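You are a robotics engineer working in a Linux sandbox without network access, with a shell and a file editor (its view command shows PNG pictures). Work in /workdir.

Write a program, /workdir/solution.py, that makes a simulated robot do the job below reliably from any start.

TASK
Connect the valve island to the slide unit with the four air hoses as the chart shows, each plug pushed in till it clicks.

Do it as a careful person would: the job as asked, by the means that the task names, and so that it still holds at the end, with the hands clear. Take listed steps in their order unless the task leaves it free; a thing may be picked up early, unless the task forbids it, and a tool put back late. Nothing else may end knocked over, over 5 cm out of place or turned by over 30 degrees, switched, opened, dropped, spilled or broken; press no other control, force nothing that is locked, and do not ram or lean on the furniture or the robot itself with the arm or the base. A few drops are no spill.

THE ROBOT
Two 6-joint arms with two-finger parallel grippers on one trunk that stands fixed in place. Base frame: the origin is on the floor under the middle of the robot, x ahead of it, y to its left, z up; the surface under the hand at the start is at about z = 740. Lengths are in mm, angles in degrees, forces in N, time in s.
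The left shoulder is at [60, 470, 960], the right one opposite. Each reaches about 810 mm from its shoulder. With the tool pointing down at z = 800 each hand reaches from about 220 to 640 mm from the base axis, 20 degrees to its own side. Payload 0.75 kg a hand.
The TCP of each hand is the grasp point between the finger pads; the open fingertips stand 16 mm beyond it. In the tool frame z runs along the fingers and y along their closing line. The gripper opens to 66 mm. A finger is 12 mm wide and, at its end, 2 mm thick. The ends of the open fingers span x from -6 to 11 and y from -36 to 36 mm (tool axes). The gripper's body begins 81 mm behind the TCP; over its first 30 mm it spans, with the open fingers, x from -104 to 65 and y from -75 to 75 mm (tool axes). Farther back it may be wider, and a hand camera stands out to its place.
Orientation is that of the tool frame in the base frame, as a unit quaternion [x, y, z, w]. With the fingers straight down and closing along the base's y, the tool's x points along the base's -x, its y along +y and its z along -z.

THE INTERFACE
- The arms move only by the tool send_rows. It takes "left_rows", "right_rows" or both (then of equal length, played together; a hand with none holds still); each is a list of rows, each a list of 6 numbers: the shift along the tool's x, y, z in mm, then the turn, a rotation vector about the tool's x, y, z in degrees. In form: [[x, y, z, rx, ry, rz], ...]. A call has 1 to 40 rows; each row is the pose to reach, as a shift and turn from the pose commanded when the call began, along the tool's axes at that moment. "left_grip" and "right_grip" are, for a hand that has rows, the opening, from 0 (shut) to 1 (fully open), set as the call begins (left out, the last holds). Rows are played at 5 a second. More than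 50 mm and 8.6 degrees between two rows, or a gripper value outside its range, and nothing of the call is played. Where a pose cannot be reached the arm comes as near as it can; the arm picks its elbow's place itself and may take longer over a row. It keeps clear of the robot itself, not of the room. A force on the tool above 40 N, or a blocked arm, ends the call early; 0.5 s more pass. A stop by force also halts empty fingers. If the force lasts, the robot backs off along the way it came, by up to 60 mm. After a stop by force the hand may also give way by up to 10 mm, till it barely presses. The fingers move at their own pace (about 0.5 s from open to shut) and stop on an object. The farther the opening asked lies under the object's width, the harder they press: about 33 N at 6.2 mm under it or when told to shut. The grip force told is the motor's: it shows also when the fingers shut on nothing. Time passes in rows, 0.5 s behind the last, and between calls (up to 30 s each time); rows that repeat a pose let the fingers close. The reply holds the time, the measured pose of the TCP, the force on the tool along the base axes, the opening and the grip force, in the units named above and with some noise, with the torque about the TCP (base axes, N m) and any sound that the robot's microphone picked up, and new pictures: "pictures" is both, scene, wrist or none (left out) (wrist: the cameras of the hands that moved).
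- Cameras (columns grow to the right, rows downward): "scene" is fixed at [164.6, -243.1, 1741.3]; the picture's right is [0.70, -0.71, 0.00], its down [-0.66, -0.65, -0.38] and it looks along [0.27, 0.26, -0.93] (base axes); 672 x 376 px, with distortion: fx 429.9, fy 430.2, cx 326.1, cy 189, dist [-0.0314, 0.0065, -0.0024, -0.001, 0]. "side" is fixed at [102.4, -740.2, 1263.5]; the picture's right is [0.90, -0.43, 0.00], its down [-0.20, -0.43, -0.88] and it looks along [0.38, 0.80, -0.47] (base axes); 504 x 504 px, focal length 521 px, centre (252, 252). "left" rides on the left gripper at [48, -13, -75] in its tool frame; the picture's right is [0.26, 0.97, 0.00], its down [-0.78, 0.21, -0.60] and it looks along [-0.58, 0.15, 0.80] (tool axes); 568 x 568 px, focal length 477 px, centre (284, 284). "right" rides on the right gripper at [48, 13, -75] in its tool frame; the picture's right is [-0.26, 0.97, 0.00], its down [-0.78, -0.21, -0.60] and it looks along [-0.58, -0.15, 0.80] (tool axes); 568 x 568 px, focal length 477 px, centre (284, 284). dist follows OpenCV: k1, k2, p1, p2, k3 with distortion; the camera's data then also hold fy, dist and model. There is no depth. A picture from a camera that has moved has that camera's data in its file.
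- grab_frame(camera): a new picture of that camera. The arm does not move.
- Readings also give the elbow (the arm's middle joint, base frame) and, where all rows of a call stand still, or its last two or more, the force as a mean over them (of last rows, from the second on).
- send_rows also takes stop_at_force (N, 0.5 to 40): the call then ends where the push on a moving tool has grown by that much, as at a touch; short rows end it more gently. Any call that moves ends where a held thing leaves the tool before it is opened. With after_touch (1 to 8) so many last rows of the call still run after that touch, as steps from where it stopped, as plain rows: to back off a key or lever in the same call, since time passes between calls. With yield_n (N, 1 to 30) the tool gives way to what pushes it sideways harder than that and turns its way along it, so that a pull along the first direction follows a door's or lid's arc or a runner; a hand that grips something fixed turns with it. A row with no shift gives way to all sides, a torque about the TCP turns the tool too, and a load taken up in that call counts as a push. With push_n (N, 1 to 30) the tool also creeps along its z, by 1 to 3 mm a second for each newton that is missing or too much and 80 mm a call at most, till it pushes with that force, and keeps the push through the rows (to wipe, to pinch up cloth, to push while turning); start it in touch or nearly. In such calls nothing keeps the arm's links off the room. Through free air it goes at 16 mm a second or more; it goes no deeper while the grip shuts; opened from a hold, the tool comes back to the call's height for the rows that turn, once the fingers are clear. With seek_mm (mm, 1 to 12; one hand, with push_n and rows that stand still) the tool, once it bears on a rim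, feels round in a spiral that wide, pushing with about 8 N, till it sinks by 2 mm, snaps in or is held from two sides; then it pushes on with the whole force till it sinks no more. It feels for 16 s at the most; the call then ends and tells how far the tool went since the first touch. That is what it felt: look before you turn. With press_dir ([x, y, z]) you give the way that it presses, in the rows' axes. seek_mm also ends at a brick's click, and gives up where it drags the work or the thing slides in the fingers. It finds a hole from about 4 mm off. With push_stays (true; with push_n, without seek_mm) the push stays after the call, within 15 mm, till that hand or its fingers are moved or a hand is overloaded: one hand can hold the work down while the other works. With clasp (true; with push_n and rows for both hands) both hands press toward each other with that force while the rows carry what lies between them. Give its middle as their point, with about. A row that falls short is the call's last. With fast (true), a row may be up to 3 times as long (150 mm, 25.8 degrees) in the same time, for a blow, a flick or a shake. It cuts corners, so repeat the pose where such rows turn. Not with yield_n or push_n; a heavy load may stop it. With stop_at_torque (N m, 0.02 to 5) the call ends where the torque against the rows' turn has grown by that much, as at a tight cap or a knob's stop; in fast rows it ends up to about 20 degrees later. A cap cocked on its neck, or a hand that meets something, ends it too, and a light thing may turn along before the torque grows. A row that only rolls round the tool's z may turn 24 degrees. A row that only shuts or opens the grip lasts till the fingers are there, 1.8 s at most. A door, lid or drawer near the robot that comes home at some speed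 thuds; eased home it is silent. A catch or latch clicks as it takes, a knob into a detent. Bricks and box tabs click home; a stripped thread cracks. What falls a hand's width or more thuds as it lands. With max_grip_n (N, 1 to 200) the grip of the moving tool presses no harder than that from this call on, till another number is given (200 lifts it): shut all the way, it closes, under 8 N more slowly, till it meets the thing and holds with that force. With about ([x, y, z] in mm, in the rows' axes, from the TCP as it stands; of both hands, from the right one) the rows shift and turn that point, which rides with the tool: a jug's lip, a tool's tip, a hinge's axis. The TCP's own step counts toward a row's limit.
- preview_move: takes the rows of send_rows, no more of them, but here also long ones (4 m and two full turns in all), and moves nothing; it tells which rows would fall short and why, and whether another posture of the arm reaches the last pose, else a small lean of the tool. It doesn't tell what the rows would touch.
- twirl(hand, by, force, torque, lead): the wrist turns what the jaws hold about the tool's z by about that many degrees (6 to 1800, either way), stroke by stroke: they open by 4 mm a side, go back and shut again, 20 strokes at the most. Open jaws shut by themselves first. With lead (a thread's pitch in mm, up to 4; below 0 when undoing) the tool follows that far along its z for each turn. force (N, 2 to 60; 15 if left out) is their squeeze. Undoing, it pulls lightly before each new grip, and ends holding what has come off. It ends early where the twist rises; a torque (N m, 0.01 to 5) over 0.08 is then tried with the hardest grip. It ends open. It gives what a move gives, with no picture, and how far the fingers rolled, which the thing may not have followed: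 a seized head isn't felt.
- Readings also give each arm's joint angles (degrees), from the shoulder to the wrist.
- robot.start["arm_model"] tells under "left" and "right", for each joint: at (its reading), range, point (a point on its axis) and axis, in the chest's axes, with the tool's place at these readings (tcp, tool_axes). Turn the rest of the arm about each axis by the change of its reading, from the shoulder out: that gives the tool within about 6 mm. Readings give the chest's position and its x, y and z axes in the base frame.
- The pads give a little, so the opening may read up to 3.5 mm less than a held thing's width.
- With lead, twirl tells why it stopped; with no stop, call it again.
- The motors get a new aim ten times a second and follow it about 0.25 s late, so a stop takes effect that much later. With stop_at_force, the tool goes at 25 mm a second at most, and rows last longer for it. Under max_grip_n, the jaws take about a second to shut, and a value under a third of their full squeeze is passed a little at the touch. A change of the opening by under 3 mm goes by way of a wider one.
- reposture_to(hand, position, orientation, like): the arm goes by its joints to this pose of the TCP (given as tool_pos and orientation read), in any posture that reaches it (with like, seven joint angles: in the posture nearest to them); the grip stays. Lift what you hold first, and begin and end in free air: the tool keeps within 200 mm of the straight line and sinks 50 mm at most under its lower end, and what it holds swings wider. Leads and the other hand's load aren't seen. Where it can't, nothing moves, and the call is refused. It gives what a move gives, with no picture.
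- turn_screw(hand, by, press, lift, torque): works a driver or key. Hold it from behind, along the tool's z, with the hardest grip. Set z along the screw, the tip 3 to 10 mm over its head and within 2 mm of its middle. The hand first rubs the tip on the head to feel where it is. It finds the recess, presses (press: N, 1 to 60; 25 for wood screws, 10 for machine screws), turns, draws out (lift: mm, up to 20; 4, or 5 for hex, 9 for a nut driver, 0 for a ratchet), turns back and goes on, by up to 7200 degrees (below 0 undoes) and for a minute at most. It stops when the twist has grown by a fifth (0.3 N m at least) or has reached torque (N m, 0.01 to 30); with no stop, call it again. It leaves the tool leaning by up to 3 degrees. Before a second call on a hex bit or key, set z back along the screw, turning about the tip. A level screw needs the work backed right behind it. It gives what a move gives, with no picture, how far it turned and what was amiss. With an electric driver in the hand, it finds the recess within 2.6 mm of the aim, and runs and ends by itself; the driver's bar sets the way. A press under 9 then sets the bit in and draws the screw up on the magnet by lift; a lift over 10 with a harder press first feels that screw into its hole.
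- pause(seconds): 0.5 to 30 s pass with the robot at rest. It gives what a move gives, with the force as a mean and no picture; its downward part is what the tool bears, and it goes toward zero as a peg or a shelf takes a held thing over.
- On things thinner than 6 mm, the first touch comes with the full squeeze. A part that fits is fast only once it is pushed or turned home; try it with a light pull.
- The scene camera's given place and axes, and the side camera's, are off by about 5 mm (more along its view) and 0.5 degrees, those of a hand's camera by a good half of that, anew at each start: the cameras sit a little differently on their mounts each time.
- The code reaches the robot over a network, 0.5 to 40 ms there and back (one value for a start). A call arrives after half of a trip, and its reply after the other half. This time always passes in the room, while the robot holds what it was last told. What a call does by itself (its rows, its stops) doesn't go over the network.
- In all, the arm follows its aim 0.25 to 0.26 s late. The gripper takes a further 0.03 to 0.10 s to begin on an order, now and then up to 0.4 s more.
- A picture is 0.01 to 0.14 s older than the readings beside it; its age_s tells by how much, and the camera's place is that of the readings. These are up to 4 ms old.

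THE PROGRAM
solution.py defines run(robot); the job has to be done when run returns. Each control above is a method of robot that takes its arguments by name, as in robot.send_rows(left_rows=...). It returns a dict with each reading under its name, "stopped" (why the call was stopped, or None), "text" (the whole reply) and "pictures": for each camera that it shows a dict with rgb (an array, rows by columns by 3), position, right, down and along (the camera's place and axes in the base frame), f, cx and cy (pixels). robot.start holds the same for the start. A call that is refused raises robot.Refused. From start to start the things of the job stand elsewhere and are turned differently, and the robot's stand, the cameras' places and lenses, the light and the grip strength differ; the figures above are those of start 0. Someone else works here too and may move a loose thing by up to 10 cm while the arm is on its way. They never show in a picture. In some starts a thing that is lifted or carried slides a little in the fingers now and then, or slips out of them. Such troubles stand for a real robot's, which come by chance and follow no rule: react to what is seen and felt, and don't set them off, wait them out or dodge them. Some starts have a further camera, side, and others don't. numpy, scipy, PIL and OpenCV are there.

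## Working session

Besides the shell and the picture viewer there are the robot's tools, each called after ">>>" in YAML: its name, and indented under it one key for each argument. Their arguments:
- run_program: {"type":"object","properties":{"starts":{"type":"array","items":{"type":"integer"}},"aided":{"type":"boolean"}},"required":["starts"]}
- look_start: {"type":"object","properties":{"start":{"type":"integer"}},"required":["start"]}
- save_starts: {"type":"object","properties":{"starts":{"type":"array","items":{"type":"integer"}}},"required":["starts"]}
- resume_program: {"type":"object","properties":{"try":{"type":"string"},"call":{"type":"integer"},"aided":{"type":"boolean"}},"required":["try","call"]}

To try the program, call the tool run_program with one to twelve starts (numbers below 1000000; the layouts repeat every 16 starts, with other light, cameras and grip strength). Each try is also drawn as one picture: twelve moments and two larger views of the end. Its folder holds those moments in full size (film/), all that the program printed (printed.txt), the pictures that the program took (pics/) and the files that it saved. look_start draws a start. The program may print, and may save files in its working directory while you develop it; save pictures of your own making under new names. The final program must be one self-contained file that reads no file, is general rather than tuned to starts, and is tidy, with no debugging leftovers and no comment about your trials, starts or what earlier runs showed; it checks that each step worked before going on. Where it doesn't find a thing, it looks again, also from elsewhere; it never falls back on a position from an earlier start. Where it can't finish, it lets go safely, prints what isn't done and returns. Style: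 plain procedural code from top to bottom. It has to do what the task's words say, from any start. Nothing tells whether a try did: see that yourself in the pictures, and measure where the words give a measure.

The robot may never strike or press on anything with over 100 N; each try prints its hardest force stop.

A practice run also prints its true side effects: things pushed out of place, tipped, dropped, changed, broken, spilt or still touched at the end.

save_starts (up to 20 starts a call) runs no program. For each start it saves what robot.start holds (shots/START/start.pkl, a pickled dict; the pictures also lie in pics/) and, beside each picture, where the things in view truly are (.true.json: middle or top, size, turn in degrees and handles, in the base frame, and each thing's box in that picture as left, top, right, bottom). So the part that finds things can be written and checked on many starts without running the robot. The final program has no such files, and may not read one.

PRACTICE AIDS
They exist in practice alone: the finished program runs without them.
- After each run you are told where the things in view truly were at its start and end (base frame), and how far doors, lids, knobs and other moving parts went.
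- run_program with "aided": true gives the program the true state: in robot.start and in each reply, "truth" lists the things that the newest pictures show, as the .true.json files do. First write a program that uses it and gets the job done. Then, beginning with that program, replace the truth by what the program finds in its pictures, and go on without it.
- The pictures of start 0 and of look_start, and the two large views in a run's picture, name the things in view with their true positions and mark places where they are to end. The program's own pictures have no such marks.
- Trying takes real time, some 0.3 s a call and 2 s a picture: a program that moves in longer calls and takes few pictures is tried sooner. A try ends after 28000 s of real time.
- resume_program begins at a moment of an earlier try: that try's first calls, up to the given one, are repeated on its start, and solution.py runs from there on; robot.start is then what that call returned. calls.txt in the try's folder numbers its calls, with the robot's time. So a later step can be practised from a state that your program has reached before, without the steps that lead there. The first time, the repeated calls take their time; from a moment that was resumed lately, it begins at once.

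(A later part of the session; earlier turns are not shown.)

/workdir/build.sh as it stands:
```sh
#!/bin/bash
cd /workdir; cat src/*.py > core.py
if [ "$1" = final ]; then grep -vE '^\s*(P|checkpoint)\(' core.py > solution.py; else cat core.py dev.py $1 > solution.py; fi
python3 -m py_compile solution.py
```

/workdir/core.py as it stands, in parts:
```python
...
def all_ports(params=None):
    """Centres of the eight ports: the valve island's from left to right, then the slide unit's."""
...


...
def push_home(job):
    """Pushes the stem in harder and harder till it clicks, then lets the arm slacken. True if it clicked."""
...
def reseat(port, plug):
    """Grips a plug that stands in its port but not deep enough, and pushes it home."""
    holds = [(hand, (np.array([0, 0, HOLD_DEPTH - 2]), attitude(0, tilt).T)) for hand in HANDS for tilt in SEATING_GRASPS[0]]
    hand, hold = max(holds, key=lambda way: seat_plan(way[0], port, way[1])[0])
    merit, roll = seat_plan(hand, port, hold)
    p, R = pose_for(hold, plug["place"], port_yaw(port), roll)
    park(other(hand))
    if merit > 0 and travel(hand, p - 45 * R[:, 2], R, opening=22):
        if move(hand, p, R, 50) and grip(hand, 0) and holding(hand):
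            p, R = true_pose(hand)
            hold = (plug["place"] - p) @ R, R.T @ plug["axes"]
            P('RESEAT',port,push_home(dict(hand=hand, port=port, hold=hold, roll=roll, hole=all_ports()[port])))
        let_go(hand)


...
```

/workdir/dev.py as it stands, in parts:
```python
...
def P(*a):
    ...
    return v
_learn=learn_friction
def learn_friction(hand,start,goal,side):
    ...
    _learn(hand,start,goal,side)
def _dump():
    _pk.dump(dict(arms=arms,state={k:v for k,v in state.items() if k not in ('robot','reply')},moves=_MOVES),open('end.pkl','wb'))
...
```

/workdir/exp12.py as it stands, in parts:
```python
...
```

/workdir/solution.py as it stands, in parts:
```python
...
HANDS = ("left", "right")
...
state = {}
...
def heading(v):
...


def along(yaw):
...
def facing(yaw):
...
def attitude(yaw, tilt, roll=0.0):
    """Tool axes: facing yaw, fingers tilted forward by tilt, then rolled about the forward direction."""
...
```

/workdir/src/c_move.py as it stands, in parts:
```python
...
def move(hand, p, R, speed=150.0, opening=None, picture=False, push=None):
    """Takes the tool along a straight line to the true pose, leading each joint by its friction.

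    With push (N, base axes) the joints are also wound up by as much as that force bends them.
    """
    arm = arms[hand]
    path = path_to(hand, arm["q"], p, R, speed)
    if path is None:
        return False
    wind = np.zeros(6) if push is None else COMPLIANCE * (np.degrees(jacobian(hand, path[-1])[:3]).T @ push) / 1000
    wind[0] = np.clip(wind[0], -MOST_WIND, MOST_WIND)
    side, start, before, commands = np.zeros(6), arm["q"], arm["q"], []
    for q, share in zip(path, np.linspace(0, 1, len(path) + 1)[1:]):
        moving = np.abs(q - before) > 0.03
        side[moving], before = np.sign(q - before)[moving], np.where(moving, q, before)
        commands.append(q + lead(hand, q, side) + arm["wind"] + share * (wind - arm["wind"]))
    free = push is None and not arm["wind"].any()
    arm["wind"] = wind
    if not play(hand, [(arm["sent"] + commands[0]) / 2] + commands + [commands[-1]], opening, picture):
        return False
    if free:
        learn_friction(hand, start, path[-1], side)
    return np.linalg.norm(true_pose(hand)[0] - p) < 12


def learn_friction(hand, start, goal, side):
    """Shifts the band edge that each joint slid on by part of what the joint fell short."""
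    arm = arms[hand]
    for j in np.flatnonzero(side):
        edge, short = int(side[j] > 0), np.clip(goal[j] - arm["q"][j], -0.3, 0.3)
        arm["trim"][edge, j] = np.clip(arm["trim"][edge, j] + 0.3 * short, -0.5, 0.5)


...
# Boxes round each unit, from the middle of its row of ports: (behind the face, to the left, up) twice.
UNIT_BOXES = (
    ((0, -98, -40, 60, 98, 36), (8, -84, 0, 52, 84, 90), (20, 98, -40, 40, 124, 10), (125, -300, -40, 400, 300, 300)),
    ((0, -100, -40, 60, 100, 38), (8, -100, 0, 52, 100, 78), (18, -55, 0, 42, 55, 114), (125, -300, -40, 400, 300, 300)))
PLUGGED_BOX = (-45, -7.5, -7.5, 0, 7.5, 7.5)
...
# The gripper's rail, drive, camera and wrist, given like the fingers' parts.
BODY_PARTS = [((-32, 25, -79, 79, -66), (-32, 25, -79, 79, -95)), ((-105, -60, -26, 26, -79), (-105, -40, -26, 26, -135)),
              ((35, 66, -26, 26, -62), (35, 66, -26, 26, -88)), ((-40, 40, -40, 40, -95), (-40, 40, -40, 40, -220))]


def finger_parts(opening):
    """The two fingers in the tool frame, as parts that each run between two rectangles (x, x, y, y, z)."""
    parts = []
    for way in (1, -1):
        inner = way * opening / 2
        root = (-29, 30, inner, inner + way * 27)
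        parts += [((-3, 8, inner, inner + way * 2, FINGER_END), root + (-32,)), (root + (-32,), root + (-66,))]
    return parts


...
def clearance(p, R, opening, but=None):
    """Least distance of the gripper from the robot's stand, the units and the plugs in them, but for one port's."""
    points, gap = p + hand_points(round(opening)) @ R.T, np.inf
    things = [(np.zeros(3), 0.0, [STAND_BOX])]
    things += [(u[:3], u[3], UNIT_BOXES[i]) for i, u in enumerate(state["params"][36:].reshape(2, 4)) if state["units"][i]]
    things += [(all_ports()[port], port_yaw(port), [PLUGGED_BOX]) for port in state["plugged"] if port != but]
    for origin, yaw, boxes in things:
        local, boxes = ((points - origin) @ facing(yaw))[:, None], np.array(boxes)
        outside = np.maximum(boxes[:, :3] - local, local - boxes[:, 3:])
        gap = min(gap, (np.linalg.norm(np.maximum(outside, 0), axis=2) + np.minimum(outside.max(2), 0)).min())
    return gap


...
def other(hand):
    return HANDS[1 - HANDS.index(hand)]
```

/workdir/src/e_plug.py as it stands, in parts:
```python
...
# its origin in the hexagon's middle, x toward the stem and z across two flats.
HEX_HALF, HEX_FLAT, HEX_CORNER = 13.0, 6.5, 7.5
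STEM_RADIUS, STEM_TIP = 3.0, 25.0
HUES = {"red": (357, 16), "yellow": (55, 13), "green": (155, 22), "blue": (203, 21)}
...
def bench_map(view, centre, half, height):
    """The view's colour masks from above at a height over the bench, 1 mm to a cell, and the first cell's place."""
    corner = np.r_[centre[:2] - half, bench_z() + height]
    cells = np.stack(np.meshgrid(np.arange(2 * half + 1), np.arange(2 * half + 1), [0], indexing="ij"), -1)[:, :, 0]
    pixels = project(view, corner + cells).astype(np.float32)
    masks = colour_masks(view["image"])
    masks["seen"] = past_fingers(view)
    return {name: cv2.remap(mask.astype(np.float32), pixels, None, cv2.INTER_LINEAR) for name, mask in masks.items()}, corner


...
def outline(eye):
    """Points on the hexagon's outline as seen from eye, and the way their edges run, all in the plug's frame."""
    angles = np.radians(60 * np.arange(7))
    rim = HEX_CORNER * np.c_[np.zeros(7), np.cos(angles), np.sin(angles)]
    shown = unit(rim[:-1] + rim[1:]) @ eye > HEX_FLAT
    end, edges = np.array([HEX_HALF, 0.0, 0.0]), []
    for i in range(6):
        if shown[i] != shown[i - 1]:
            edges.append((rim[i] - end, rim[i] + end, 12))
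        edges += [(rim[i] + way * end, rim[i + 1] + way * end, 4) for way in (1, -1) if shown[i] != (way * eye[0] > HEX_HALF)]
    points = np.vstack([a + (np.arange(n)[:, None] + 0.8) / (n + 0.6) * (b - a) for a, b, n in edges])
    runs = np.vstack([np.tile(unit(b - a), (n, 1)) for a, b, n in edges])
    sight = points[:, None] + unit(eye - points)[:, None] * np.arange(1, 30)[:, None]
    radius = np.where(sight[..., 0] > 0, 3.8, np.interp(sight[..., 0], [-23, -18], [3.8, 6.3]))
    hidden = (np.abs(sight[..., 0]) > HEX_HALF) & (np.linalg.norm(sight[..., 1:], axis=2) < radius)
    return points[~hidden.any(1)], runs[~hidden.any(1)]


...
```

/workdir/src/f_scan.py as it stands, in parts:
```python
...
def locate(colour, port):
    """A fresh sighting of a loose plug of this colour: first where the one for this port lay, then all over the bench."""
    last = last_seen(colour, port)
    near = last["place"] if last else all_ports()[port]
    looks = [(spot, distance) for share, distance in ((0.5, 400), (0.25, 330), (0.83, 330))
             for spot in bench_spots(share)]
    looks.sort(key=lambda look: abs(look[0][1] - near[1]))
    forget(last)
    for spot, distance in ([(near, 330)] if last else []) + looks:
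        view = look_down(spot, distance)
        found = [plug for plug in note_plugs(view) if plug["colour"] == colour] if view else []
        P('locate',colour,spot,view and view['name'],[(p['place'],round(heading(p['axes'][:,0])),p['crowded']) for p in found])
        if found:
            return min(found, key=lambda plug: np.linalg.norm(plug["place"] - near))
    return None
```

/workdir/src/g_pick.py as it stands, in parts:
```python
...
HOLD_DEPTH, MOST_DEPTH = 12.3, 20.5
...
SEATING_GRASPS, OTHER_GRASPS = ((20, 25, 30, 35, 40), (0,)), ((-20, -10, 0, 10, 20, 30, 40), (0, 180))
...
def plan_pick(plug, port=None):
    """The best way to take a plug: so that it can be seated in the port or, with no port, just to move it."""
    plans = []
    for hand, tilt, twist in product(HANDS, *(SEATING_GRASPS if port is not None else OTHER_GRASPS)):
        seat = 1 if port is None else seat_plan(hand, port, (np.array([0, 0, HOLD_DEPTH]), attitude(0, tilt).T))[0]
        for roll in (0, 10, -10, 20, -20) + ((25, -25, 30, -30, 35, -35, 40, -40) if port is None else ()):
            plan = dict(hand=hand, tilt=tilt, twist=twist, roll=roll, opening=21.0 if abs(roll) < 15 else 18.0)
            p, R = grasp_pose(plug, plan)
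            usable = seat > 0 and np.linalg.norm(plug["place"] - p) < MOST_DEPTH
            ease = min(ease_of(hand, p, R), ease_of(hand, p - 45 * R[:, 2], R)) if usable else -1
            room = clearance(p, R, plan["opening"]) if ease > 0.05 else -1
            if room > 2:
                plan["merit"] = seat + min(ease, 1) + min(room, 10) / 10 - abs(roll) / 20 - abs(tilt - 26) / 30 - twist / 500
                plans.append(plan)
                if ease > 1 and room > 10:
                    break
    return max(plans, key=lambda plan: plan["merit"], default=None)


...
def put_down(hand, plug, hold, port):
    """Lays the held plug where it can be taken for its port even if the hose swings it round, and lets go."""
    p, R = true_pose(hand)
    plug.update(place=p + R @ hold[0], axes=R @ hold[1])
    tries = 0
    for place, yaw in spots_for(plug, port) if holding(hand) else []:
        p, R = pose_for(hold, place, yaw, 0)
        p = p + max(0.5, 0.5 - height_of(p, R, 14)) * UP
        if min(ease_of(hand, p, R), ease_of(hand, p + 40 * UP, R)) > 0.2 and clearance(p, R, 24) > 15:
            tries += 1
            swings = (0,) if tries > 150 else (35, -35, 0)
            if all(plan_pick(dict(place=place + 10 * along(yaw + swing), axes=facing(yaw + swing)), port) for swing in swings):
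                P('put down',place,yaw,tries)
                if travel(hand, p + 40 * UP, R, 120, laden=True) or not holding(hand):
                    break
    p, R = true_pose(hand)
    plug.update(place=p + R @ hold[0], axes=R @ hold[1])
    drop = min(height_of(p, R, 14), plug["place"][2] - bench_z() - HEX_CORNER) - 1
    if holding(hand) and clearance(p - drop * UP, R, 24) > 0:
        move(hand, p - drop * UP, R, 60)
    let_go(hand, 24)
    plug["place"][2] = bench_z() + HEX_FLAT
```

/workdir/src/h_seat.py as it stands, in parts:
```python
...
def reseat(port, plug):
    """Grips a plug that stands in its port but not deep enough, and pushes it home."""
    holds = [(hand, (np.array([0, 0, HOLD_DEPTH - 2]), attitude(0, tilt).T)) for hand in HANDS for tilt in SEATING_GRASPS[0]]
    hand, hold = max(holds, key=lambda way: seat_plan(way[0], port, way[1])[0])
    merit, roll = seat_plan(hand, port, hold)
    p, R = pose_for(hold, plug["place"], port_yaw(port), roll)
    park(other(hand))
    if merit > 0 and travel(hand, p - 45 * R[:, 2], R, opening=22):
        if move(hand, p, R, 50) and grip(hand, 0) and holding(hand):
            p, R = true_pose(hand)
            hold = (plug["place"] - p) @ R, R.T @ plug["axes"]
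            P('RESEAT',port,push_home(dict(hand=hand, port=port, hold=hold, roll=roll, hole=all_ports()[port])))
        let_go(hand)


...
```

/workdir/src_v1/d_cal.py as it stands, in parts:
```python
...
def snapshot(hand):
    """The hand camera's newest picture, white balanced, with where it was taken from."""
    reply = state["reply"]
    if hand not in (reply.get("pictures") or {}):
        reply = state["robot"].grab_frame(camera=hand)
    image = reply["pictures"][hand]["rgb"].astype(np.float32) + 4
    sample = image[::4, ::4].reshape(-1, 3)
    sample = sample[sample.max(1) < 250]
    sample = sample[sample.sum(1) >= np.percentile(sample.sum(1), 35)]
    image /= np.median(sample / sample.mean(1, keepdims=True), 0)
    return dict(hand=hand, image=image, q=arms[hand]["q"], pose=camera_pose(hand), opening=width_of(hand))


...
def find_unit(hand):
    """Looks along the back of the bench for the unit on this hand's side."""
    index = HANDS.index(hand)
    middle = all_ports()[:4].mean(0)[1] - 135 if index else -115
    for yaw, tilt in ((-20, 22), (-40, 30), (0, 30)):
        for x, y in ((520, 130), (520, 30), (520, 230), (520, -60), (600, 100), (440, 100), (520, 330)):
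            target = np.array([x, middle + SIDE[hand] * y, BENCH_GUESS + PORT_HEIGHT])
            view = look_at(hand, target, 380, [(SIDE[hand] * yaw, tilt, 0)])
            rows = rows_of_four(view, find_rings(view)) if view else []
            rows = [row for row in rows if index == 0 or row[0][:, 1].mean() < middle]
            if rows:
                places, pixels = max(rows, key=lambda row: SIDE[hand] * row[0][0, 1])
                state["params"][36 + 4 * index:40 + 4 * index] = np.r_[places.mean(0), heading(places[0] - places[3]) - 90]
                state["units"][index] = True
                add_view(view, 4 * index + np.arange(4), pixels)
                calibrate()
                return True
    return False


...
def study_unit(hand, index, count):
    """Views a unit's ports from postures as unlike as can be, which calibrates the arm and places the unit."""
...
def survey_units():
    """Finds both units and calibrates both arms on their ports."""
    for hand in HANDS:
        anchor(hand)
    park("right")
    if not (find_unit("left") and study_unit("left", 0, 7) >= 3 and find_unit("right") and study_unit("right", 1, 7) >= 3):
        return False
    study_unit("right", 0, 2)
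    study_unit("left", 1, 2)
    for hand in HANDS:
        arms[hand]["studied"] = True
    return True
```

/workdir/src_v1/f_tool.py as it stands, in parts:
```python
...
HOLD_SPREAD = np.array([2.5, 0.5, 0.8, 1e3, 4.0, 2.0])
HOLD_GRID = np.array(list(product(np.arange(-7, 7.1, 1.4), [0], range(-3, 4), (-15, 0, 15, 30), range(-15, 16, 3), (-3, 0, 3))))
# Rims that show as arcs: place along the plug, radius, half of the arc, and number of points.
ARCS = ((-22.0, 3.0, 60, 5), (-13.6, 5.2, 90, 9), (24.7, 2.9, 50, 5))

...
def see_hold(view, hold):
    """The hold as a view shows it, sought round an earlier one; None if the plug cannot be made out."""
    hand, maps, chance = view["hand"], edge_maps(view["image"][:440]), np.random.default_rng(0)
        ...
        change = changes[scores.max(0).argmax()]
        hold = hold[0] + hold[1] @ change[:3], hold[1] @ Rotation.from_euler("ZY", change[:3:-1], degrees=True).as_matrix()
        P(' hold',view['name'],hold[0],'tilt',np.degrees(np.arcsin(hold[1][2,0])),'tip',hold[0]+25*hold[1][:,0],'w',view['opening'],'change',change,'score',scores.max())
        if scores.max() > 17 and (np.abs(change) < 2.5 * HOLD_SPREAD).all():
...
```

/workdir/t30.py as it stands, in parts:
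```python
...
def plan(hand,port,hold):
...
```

```bash
cd /workdir; cat > edit1.py <<'E'
import re
def sub(f,a,b):
    s=open('src/'+f).read(); assert s.count(a)==1,(f,a,s.count(a)); open('src/'+f,'w').write(s.replace(a,b))
sub('c_move.py','''    ((0, -98, -40, 60, 98, 36), (8, -84, 0, 52, 84, 90), (20, 98, -40, 40, 124, 10), (125, -300, -40, 400, 300, 300)),
    ((0, -100, -40, 60, 100, 38), (8, -100, 0, 52, 100, 78), (18, -55, 0, 42, 55, 114), (125, -300, -40, 400, 300, 300)))''',
'''    ((0, -98, -40, 60, 98, 36), (8, -84, 0, 52, 84, 90), (20, 98, -40, 40, 124, 10), BACK_BOX),
    ((0, -100, -40, 60, 100, 38), (8, -100, 0, 52, 100, 78), (18, -55, 0, 42, 55, 114), BACK_BOX))''')
sub('c_move.py','UNIT_BOXES = (\n','BACK_BOX = (125, -300, -40, 400, 300, 300)\nUNIT_BOXES = (\n')
sub('c_move.py','''BODY_PARTS = [((-32, 25, -79, 79, -66), (-32, 25, -79, 79, -95)), ((-105, -60, -26, 26, -79), (-105, -40, -26, 26, -135)),
              ((35, 66, -26, 26, -62), (35, 66, -26, 26, -88)), ((-40, 40, -40, 40, -95), (-40, 40, -40, 40, -220))]''',
'''BODY_PARTS = [((-32, 25, -79, 79, -66), (-32, 25, -79, 79, -95)),
              ((-105, -60, -26, 26, -79), (-105, -40, -26, 26, -135)),
              ((35, 66, -26, 26, -62), (35, 66, -26, 26, -88)),
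              ((-40, 40, -40, 40, -95), (-40, 40, -40, 40, -220))]''')
sub('c_move.py','''    things += [(u[:3], u[3], UNIT_BOXES[i]) for i, u in enumerate(state["params"][36:].reshape(2, 4)) if state["units"][i]]
''','''    for pose, boxes, found in zip(state["params"][36:].reshape(2, 4), UNIT_BOXES, state["units"]):
        if found:
            things.append((pose[:3], pose[3], boxes))
''')
sub('c_move.py','''    return HANDS[1 - HANDS.index(hand)]
''','''    return HANDS[1 - HANDS.index(hand)]

''')
sub('d_cal.py','''                state["params"][36 + 4 * index:40 + 4 * index] = np.r_[places.mean(0), heading(places[0] - places[3]) - 90]
''','''                pose = np.r_[places.mean(0), heading(places[0] - places[3]) - 90]
                state["params"][36 + 4 * index:40 + 4 * index] = pose
''')
sub('d_cal.py','''    if not (find_unit("left") and study_unit("left", 0, 7) >= 3 and find_unit("right") and study_unit("right", 1, 7) >= 3):
        return False
''','''    for index, hand in enumerate(HANDS):
        if not find_unit(hand) or study_unit(hand, index, 7) < 3:
            return False
''')
sub('d_cal.py','''    sample = image[::4, ::4].reshape(-1, 3)
    sample = sample[sample.max(1) < 250]
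    sample = sample[sample.sum(1) >= np.percentile(sample.sum(1), 35)]
    image /= np.median(sample / sample.mean(1, keepdims=True), 0)
''','''    bright = image[::4, ::4].reshape(-1, 3)
    bright = bright[bright.max(1) < 250]
    bright = bright[bright.sum(1) >= np.percentile(bright.sum(1), 35)]
    image /= np.median(bright / bright.mean(1, keepdims=True), 0)
''')
sub('e_plug.py','''    return {name: cv2.remap(mask.astype(np.float32), pixels, None, cv2.INTER_LINEAR) for name, mask in masks.items()}, corner
''','''    maps = {name: cv2.remap(mask.astype(np.float32), pixels, None, cv2.INTER_LINEAR) for name, mask in masks.items()}
    return maps, corner
''')
sub('e_plug.py','''        edges += [(rim[i] + way * end, rim[i + 1] + way * end, 4) for way in (1, -1) if shown[i] != (way * eye[0] > HEX_HALF)]
''','''        for way in (1, -1):
            if shown[i] != (way * eye[0] > HEX_HALF):
                edges.append((rim[i] + way * end, rim[i + 1] + way * end, 4))
''')
sub('f_scan.py','first where the one for this port lay, then all over the bench.','first where the one for this port lay, then everywhere.')
sub('f_tool.py','''HOLD_GRID = np.array(list(product(np.arange(-7, 7.1, 1.4), [0], range(-3, 4), (-15, 0, 15, 30), range(-15, 16, 3), (-3, 0, 3))))
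''','''HOLD_GRID = np.array(list(product(np.arange(-7, 7.1, 1.4), [0], range(-3, 4),
                                  (-15, 0, 15, 30), range(-15, 16, 3), (-3, 0, 3))))
''')
sub('f_tool.py','''        hold = hold[0] + hold[1] @ change[:3], hold[1] @ Rotation.from_euler("ZY", change[:3:-1], degrees=True).as_matrix()
''','''        swivel = Rotation.from_euler("ZY", change[:3:-1], degrees=True).as_matrix()
        hold = hold[0] + hold[1] @ change[:3], hold[1] @ swivel
''')
sub('g_pick.py','''                plan["merit"] = seat + min(ease, 1) + min(room, 10) / 10 - abs(roll) / 20 - abs(tilt - 26) / 30 - twist / 500
''','''                cost = abs(roll) / 20 + abs(tilt - 26) / 30 + twist / 500
                plan["merit"] = seat + min(ease, 1) + min(room, 10) / 10 - cost
''')
sub('g_pick.py','''            swings = (0,) if tries > 150 else (35, -35, 0)
            if all(plan_pick(dict(place=place + 10 * along(yaw + swing), axes=facing(yaw + swing)), port) for swing in swings):
''','''            yaws = (yaw,) if tries > 150 else (yaw + 35, yaw - 35, yaw)
            if all(plan_pick(dict(place=place + 10 * along(swung), axes=facing(swung)), port) for swung in yaws):
''')
sub('h_seat.py','''    holds = [(hand, (np.array([0, 0, HOLD_DEPTH - 2]), attitude(0, tilt).T)) for hand in HANDS for tilt in SEATING_GRASPS[0]]
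''','''    holds = [(hand, (np.array([0, 0, HOLD_DEPTH - 2]), attitude(0, tilt).T))
             for hand, tilt in product(HANDS, SEATING_GRASPS[0])]
''')
E
python3 edit1.py; ./build.sh final; awk 'length>120{print FILENAME": "FNR": "length": "$0}' solution.py
python3 - <<'E'
import ast,re
src=open('/workdir/solution.py').read(); t=ast.parse(src)
names=[n.id for n in ast.walk(t) if isinstance(n,ast.Name) and isinstance(n.ctx,ast.Load)]
for n in t.body:
    if isinstance(n,ast.FunctionDef):
        if n.name not in names: print('unused fn',n.name)
        st={x.id for x in ast.walk(n) if isinstance(x,ast.Name) and isinstance(x.ctx,ast.Store)}|{a.arg for a in n.args.args}
        ld={x.id for x in ast.walk(n) if isinstance(x,ast.Name) and isinstance(x.ctx,ast.Load)}
        if st-ld-{'_'}: print(n.name,st-ld-{'_'})
    elif isinstance(n,ast.Assign):
        for x in ast.walk(n.targets[0]):
            if isinstance(x,ast.Name) and x.id not in names: print('unused const',x.id)
L=src.split('\n')
for i,l in enumerate(L):
    if (l.startswith('def ') and not L[i-1].startswith('@')) or l.startswith('@') or l.startswith('# ---'):
        if L[i-1] or L[i-2] or not L[i-3]: print('spacing',i+1,l)
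E
./build.sh exp12.py
```

```text
learn_friction {'start'}
unused const STEM_RADIUS
spacing 61 def chain(hand, q):
spacing 864 def note_plugs(view):
spacing 1350 def seated_plug(view, port):
spacing 1412 def ports_of(colour):
```

```bash
cd /workdir; cat > edit2.py <<'E'
def sub(f,a,b):
    s=open(f).read(); assert s.count(a)==1,(f,a,s.count(a)); open(f,'w').write(s.replace(a,b))
sub('src/c_move.py','side, start, before, commands = np.zeros(6), arm["q"], arm["q"], []','side, before, commands = np.zeros(6), arm["q"], []')
sub('src/c_move.py','learn_friction(hand, start, path[-1], side)','learn_friction(hand, path[-1], side)')
sub('src/c_move.py','def learn_friction(hand, start, goal, side):','def learn_friction(hand, goal, side):')
sub('src/e_plug.py','HEX_HALF, HEX_FLAT, HEX_CORNER = 13.0, 6.5, 7.5\nSTEM_RADIUS, STEM_TIP = 3.0, 25.0','HEX_HALF, HEX_FLAT, HEX_CORNER, STEM_TIP = 13.0, 6.5, 7.5, 25.0')
s=open('dev.py').read()
a=s.index('_learn=learn_friction'); b=s.index('def _dump')
open('dev.py','w').write(s[:a]+s[b:])
E
python3 edit2.py; ./build.sh exp12.py; grep -c . solution.py
```

```text
1306
```

>>> run_program:
  starts: [89,82,90]
  aided: true

```text
start 89: the program ran to its end; ended at 999 s after 377 calls; force stops 0; side effects: none; picture: runs/027_start89/film.png
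truly, at the start (base frame, mm): blue air hose middle [353.0, -284.0, 743.0]; blue plug middle [346.0, 14.0, 746.0], turned 178.0 degrees; blue plug middle [361.0, -581.0, 746.0], turned 178.0 degrees; yellow air hose middle [284.0, -313.0, 743.0]; yellow plug middle [250.0, -17.0, 746.0], turned -177.0 degrees; yellow plug middle [318.0, -608.0, 746.0], turned -177.0 degrees; red air hose middle [334.0, -132.0, 743.0]; red plug middle [326.0, 165.0, 746.0], turned 178.0 degrees; red plug middle [343.0, -429.0, 746.0], turned 178.0 degrees; green air hose middle [384.0, -152.0, 743.0]; green plug middle [362.0, 145.0, 746.0], turned -180.0 degrees; green plug middle [406.0, -448.0, 746.0], turned -179.0 degrees
truly, at the end (base frame, mm): blue air hose middle [353.0, -208.0, 755.0]; blue plug middle [467.0, 1.0, 780.0], turned -89.0 degrees; blue plug middle [467.0, -401.0, 780.0], turned -90.0 degrees; yellow air hose middle [361.0, -233.0, 759.0]; yellow plug middle [467.0, -43.0, 780.0], turned -88.0 degrees; yellow plug middle [467.0, -357.0, 780.0], turned 98.0 degrees; red air hose middle [317.0, -176.0, 754.0]; red plug middle [467.0, -87.0, 780.0], turned -86.0 degrees; red plug middle [467.0, -269.0, 779.0], turned 101.0 degrees; green air hose middle [408.0, -234.0, 753.0]; green plug middle [467.0, -131.0, 780.0], turned 89.0 degrees; green plug middle [467.0, -313.0, 780.0], turned 91.0 degrees

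start 82: the program ran to its end; ended at 815 s after 310 calls; force stops 0; side effects: none; picture: runs/027_start82/film.png
truly, at the start (base frame, mm): blue air hose middle [429.0, -75.0, 743.0]; blue plug middle [486.0, 217.0, 746.0], turned 159.0 degrees; blue plug middle [373.0, -367.0, 746.0], turned 160.0 degrees; yellow air hose middle [290.0, -91.0, 743.0]; yellow plug middle [317.0, 206.0, 746.0], turned 171.0 degrees; yellow plug middle [264.0, -387.0, 746.0], turned 171.0 degrees; red air hose middle [419.0, -218.0, 743.0]; red plug middle [501.0, 66.0, 746.0], turned 149.0 degrees; red plug middle [372.0, -511.0, 746.0], turned 168.0 degrees; green air hose middle [347.0, -216.0, 743.0]; green plug middle [387.0, 79.0, 746.0], turned 168.0 degrees; green plug middle [308.0, -511.0, 746.0], turned 169.0 degrees
truly, at the end (base frame, mm): blue air hose middle [400.0, -198.0, 754.0]; blue plug middle [517.0, 1.0, 780.0], turned -88.0 degrees; blue plug middle [517.0, -401.0, 780.0], turned -91.0 degrees; yellow air hose middle [379.0, -197.0, 758.0]; yellow plug middle [517.0, -43.0, 780.0], turned -89.0 degrees; yellow plug middle [517.0, -357.0, 779.0], turned -102.0 degrees; red air hose middle [369.0, -191.0, 755.0]; red plug middle [517.0, -87.0, 780.0], turned 25.0 degrees; red plug middle [517.0, -269.0, 780.0], turned 95.0 degrees; green air hose middle [368.0, -217.0, 754.0]; green plug middle [517.0, -131.0, 780.0], turned 82.0 degrees; green plug middle [517.0, -313.0, 780.0], turned 92.0 degrees

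start 90: the program ran to its end; ended at 863 s after 328 calls; force stops 0; side effects: none; picture: runs/027_start90/film.png
truly, at the start (base frame, mm): blue air hose middle [431.0, -146.0, 743.0]; blue plug middle [358.0, 142.0, 746.0], turned -139.0 degrees; blue plug middle [508.0, -434.0, 746.0], turned -175.0 degrees; yellow air hose middle [379.0, -80.0, 743.0]; yellow plug middle [418.0, 213.0, 746.0], turned 179.0 degrees; yellow plug middle [348.0, -375.0, 746.0], turned 174.0 degrees; red air hose middle [423.0, -228.0, 744.0]; red plug middle [383.0, 67.0, 747.0], turned -85.0 degrees; red plug middle [465.0, -522.0, 746.0], turned 180.0 degrees; green air hose middle [300.0, -192.0, 743.0]; green plug middle [294.0, 105.0, 746.0], turned 177.0 degrees; green plug middle [306.0, -490.0, 746.0], turned 177.0 degrees; hose chart middle [741.0, -303.0, 873.0], turned -77.0 degrees
truly, at the end (base frame, mm): blue air hose middle [426.0, -185.0, 758.0]; blue plug middle [517.0, 1.0, 780.0], turned -89.0 degrees; blue plug middle [517.0, -401.0, 780.0], turned -91.0 degrees; yellow air hose middle [385.0, -193.0, 755.0]; yellow plug middle [517.0, -43.0, 780.0], turned -88.0 degrees; yellow plug middle [517.0, -357.0, 779.0], turned -91.0 degrees; red air hose middle [439.0, -215.0, 758.0]; red plug middle [517.0, -87.0, 780.0], turned -90.0 degrees; red plug middle [517.0, -269.0, 780.0], turned 92.0 degrees; green air hose middle [367.0, -226.0, 757.0]; green plug middle [517.0, -131.0, 780.0], turned -70.0 degrees; green plug middle [517.0, -313.0, 780.0], turned 96.0 degrees
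```

```bash
cd /workdir; python3 summ.py 027; ./build.sh final; python3 - <<'E'
import re
s=open('/workdir/solution.py').read()
print(len(s.split('\n')), [l for l in s.split('\n') if re.search(r'\bP\(|checkpoint|_N\[|open\(|pickle|name\'\]',l)])
E
cp solution.py final_v4.py
```

```text
027_start82  |@37 r2 r t35 r-20 [48 174s] FAULT drop 2 |@135 r4 r t25 r0 [150 419s] FAULT half 4 OK0 |@156 y1 l t30 r0 [170 468s] FAULT lost 1 |@179 y1 NOPLAN |[183 500s] CHECK {1} {1: (7.176442943946206)} [193 524s] RESEAT 1 True |@196 y6 r t30 r-10 [206 558s] FAULT fake 6 OK0 |[269 718s] CHECK {4} {4: (6.623200130589218), 6: None} [278 737s] RESEAT 4 True |[309 812s] CHECK set() {} |END@310 8
027_start89  |@62 y1 r t25 r10 [80 249s] FAULT lost 1 |@90 y1 NOPLAN |[94 285s] CHECK {1} {1: (9.559506422718584)} [107 313s] RESEAT 1 True |@111 g3 l t30 r0 RELOC PUT |@153 r2 l t30 r0 [163 458s] FAULT drop 2 |@170 r2 r t30 r10 HOVERFAIL |@174 y6 r t30 r0 [185 521s] FAULT fake 6 OK0 |@190 r2 r t30 r0 HOVERFAIL |@195 r2 r t30 r0 |[196 559s] CHECK set() {2: None} DRAG ? |@284 r4 r t25 r0 [299 809s] FAULT half 4 OK0 |[335 901s] CHECK {4} {4: (8.099337679537406), 6: None} [345 922s] RESEAT 4 True |[376 996s] CHECK set() {} |END@377 8
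027_start90  |@35 y6 r t30 r0 [45 170s] FAULT fake 6 OK0 |@100 r4 r t20 r0 [118 344s] FAULT half 4 OK0 |@124 y1 l t30 r0 [140 398s] FAULT lost 1 |@149 y1 NOPLAN |[152 426s] CHECK {1} {1: (5.525328604451509)} [162 449s] RESEAT 1 True |@192 b7 r t30 r30 tw RELOC PUT |@233 r2 r t25 r0 [245 660s] FAULT drop 2 |[286 764s] CHECK {4} {4: (6.325313047602414), 6: None} [295 784s] RESEAT 4 True |[327 860s] CHECK set() {} |END@328 8
1499 []
```

View /workdir/runs/027_start82/film.png

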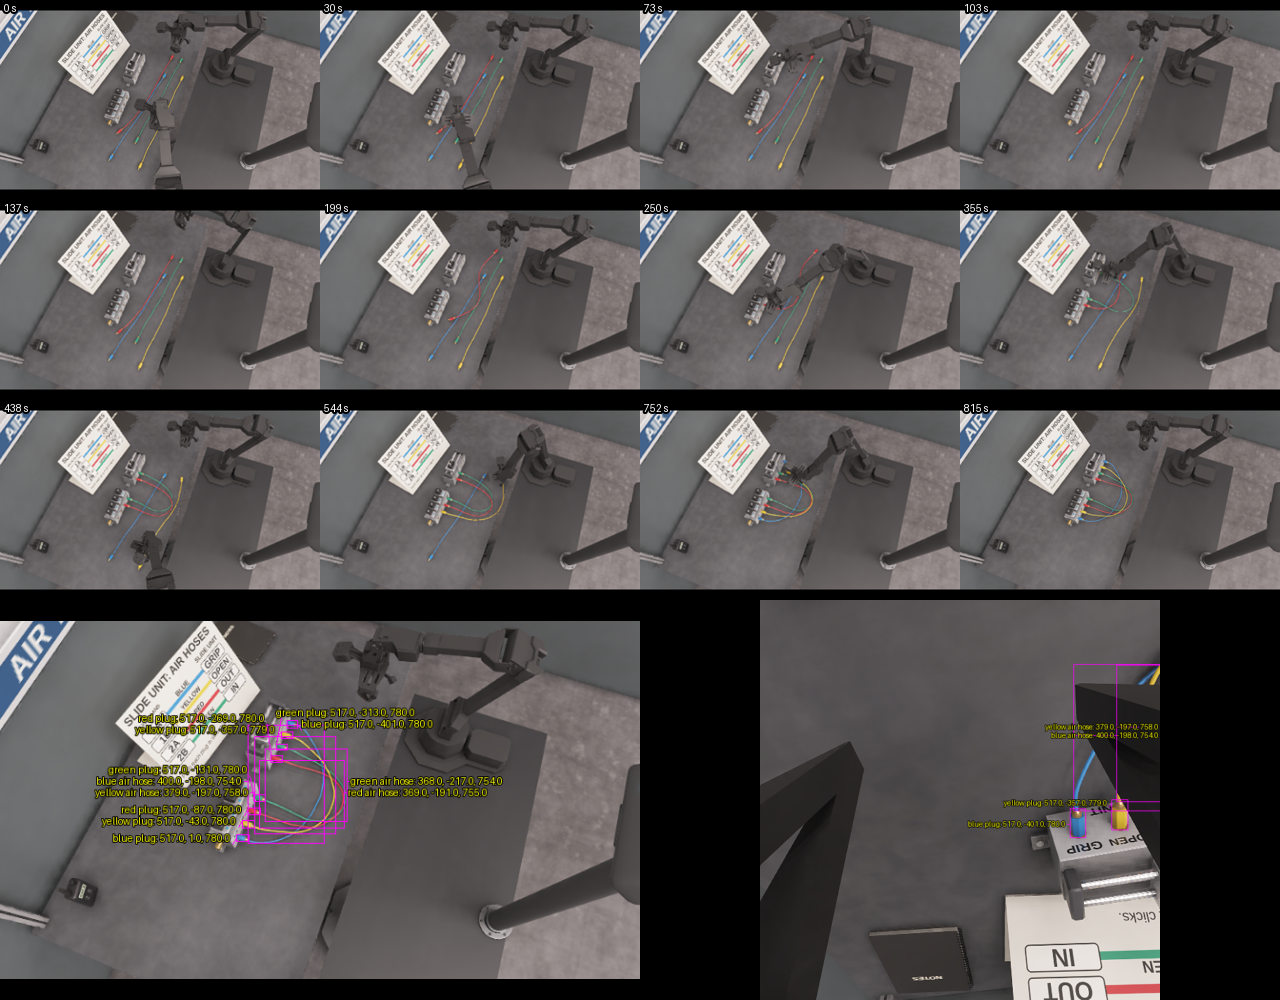

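```bash
cd /workdir; python3 - <<'E'
def sub(f,a,b):
    s=open(f).read(); assert s.count(a)==1,(f,a,s.count(a)); open(f,'w').write(s.replace(a,b))
sub('src/h_seat.py','''            P('RESEAT',port,push_home(dict(hand=hand, port=port, hold=hold, roll=roll, hole=all_ports()[port])))
''','''            push_home(dict(hand=hand, port=port, hold=hold, roll=roll, hole=all_ports()[port]))
            P('RESEAT',port)
''')
E
cat src/*.py > core.py; python3 - <<'E'
import ast
t=ast.parse(open('/workdir/core.py').read()); calls=set()
for n in ast.walk(t):
    if isinstance(n,ast.Call) and getattr(n.func,'id','') in('P','checkpoint'):
        calls|={ast.unparse(c.func) for c in ast.walk(n) if isinstance(c,ast.Call)}
print(calls)
E
./build.sh final; cp solution.py final_v4.py; md5sum solution.py
```

```text
{'bool', 'np.arcsin', 'all_ports', 'width_of', 'bench_z', 'faults.items', 'clearance', 'ring_misses', 'P', 'unit', 'np.degrees', 'len', 'scores.max', 'np.std', 'round', 'turn_between', 'force_on', 'checkpoint', 'height_of', 'np.array', 'true_pose', 'heading', 'stem_offset'}
f3cfdb8684797f7caa73d50464020294  solution.py
```

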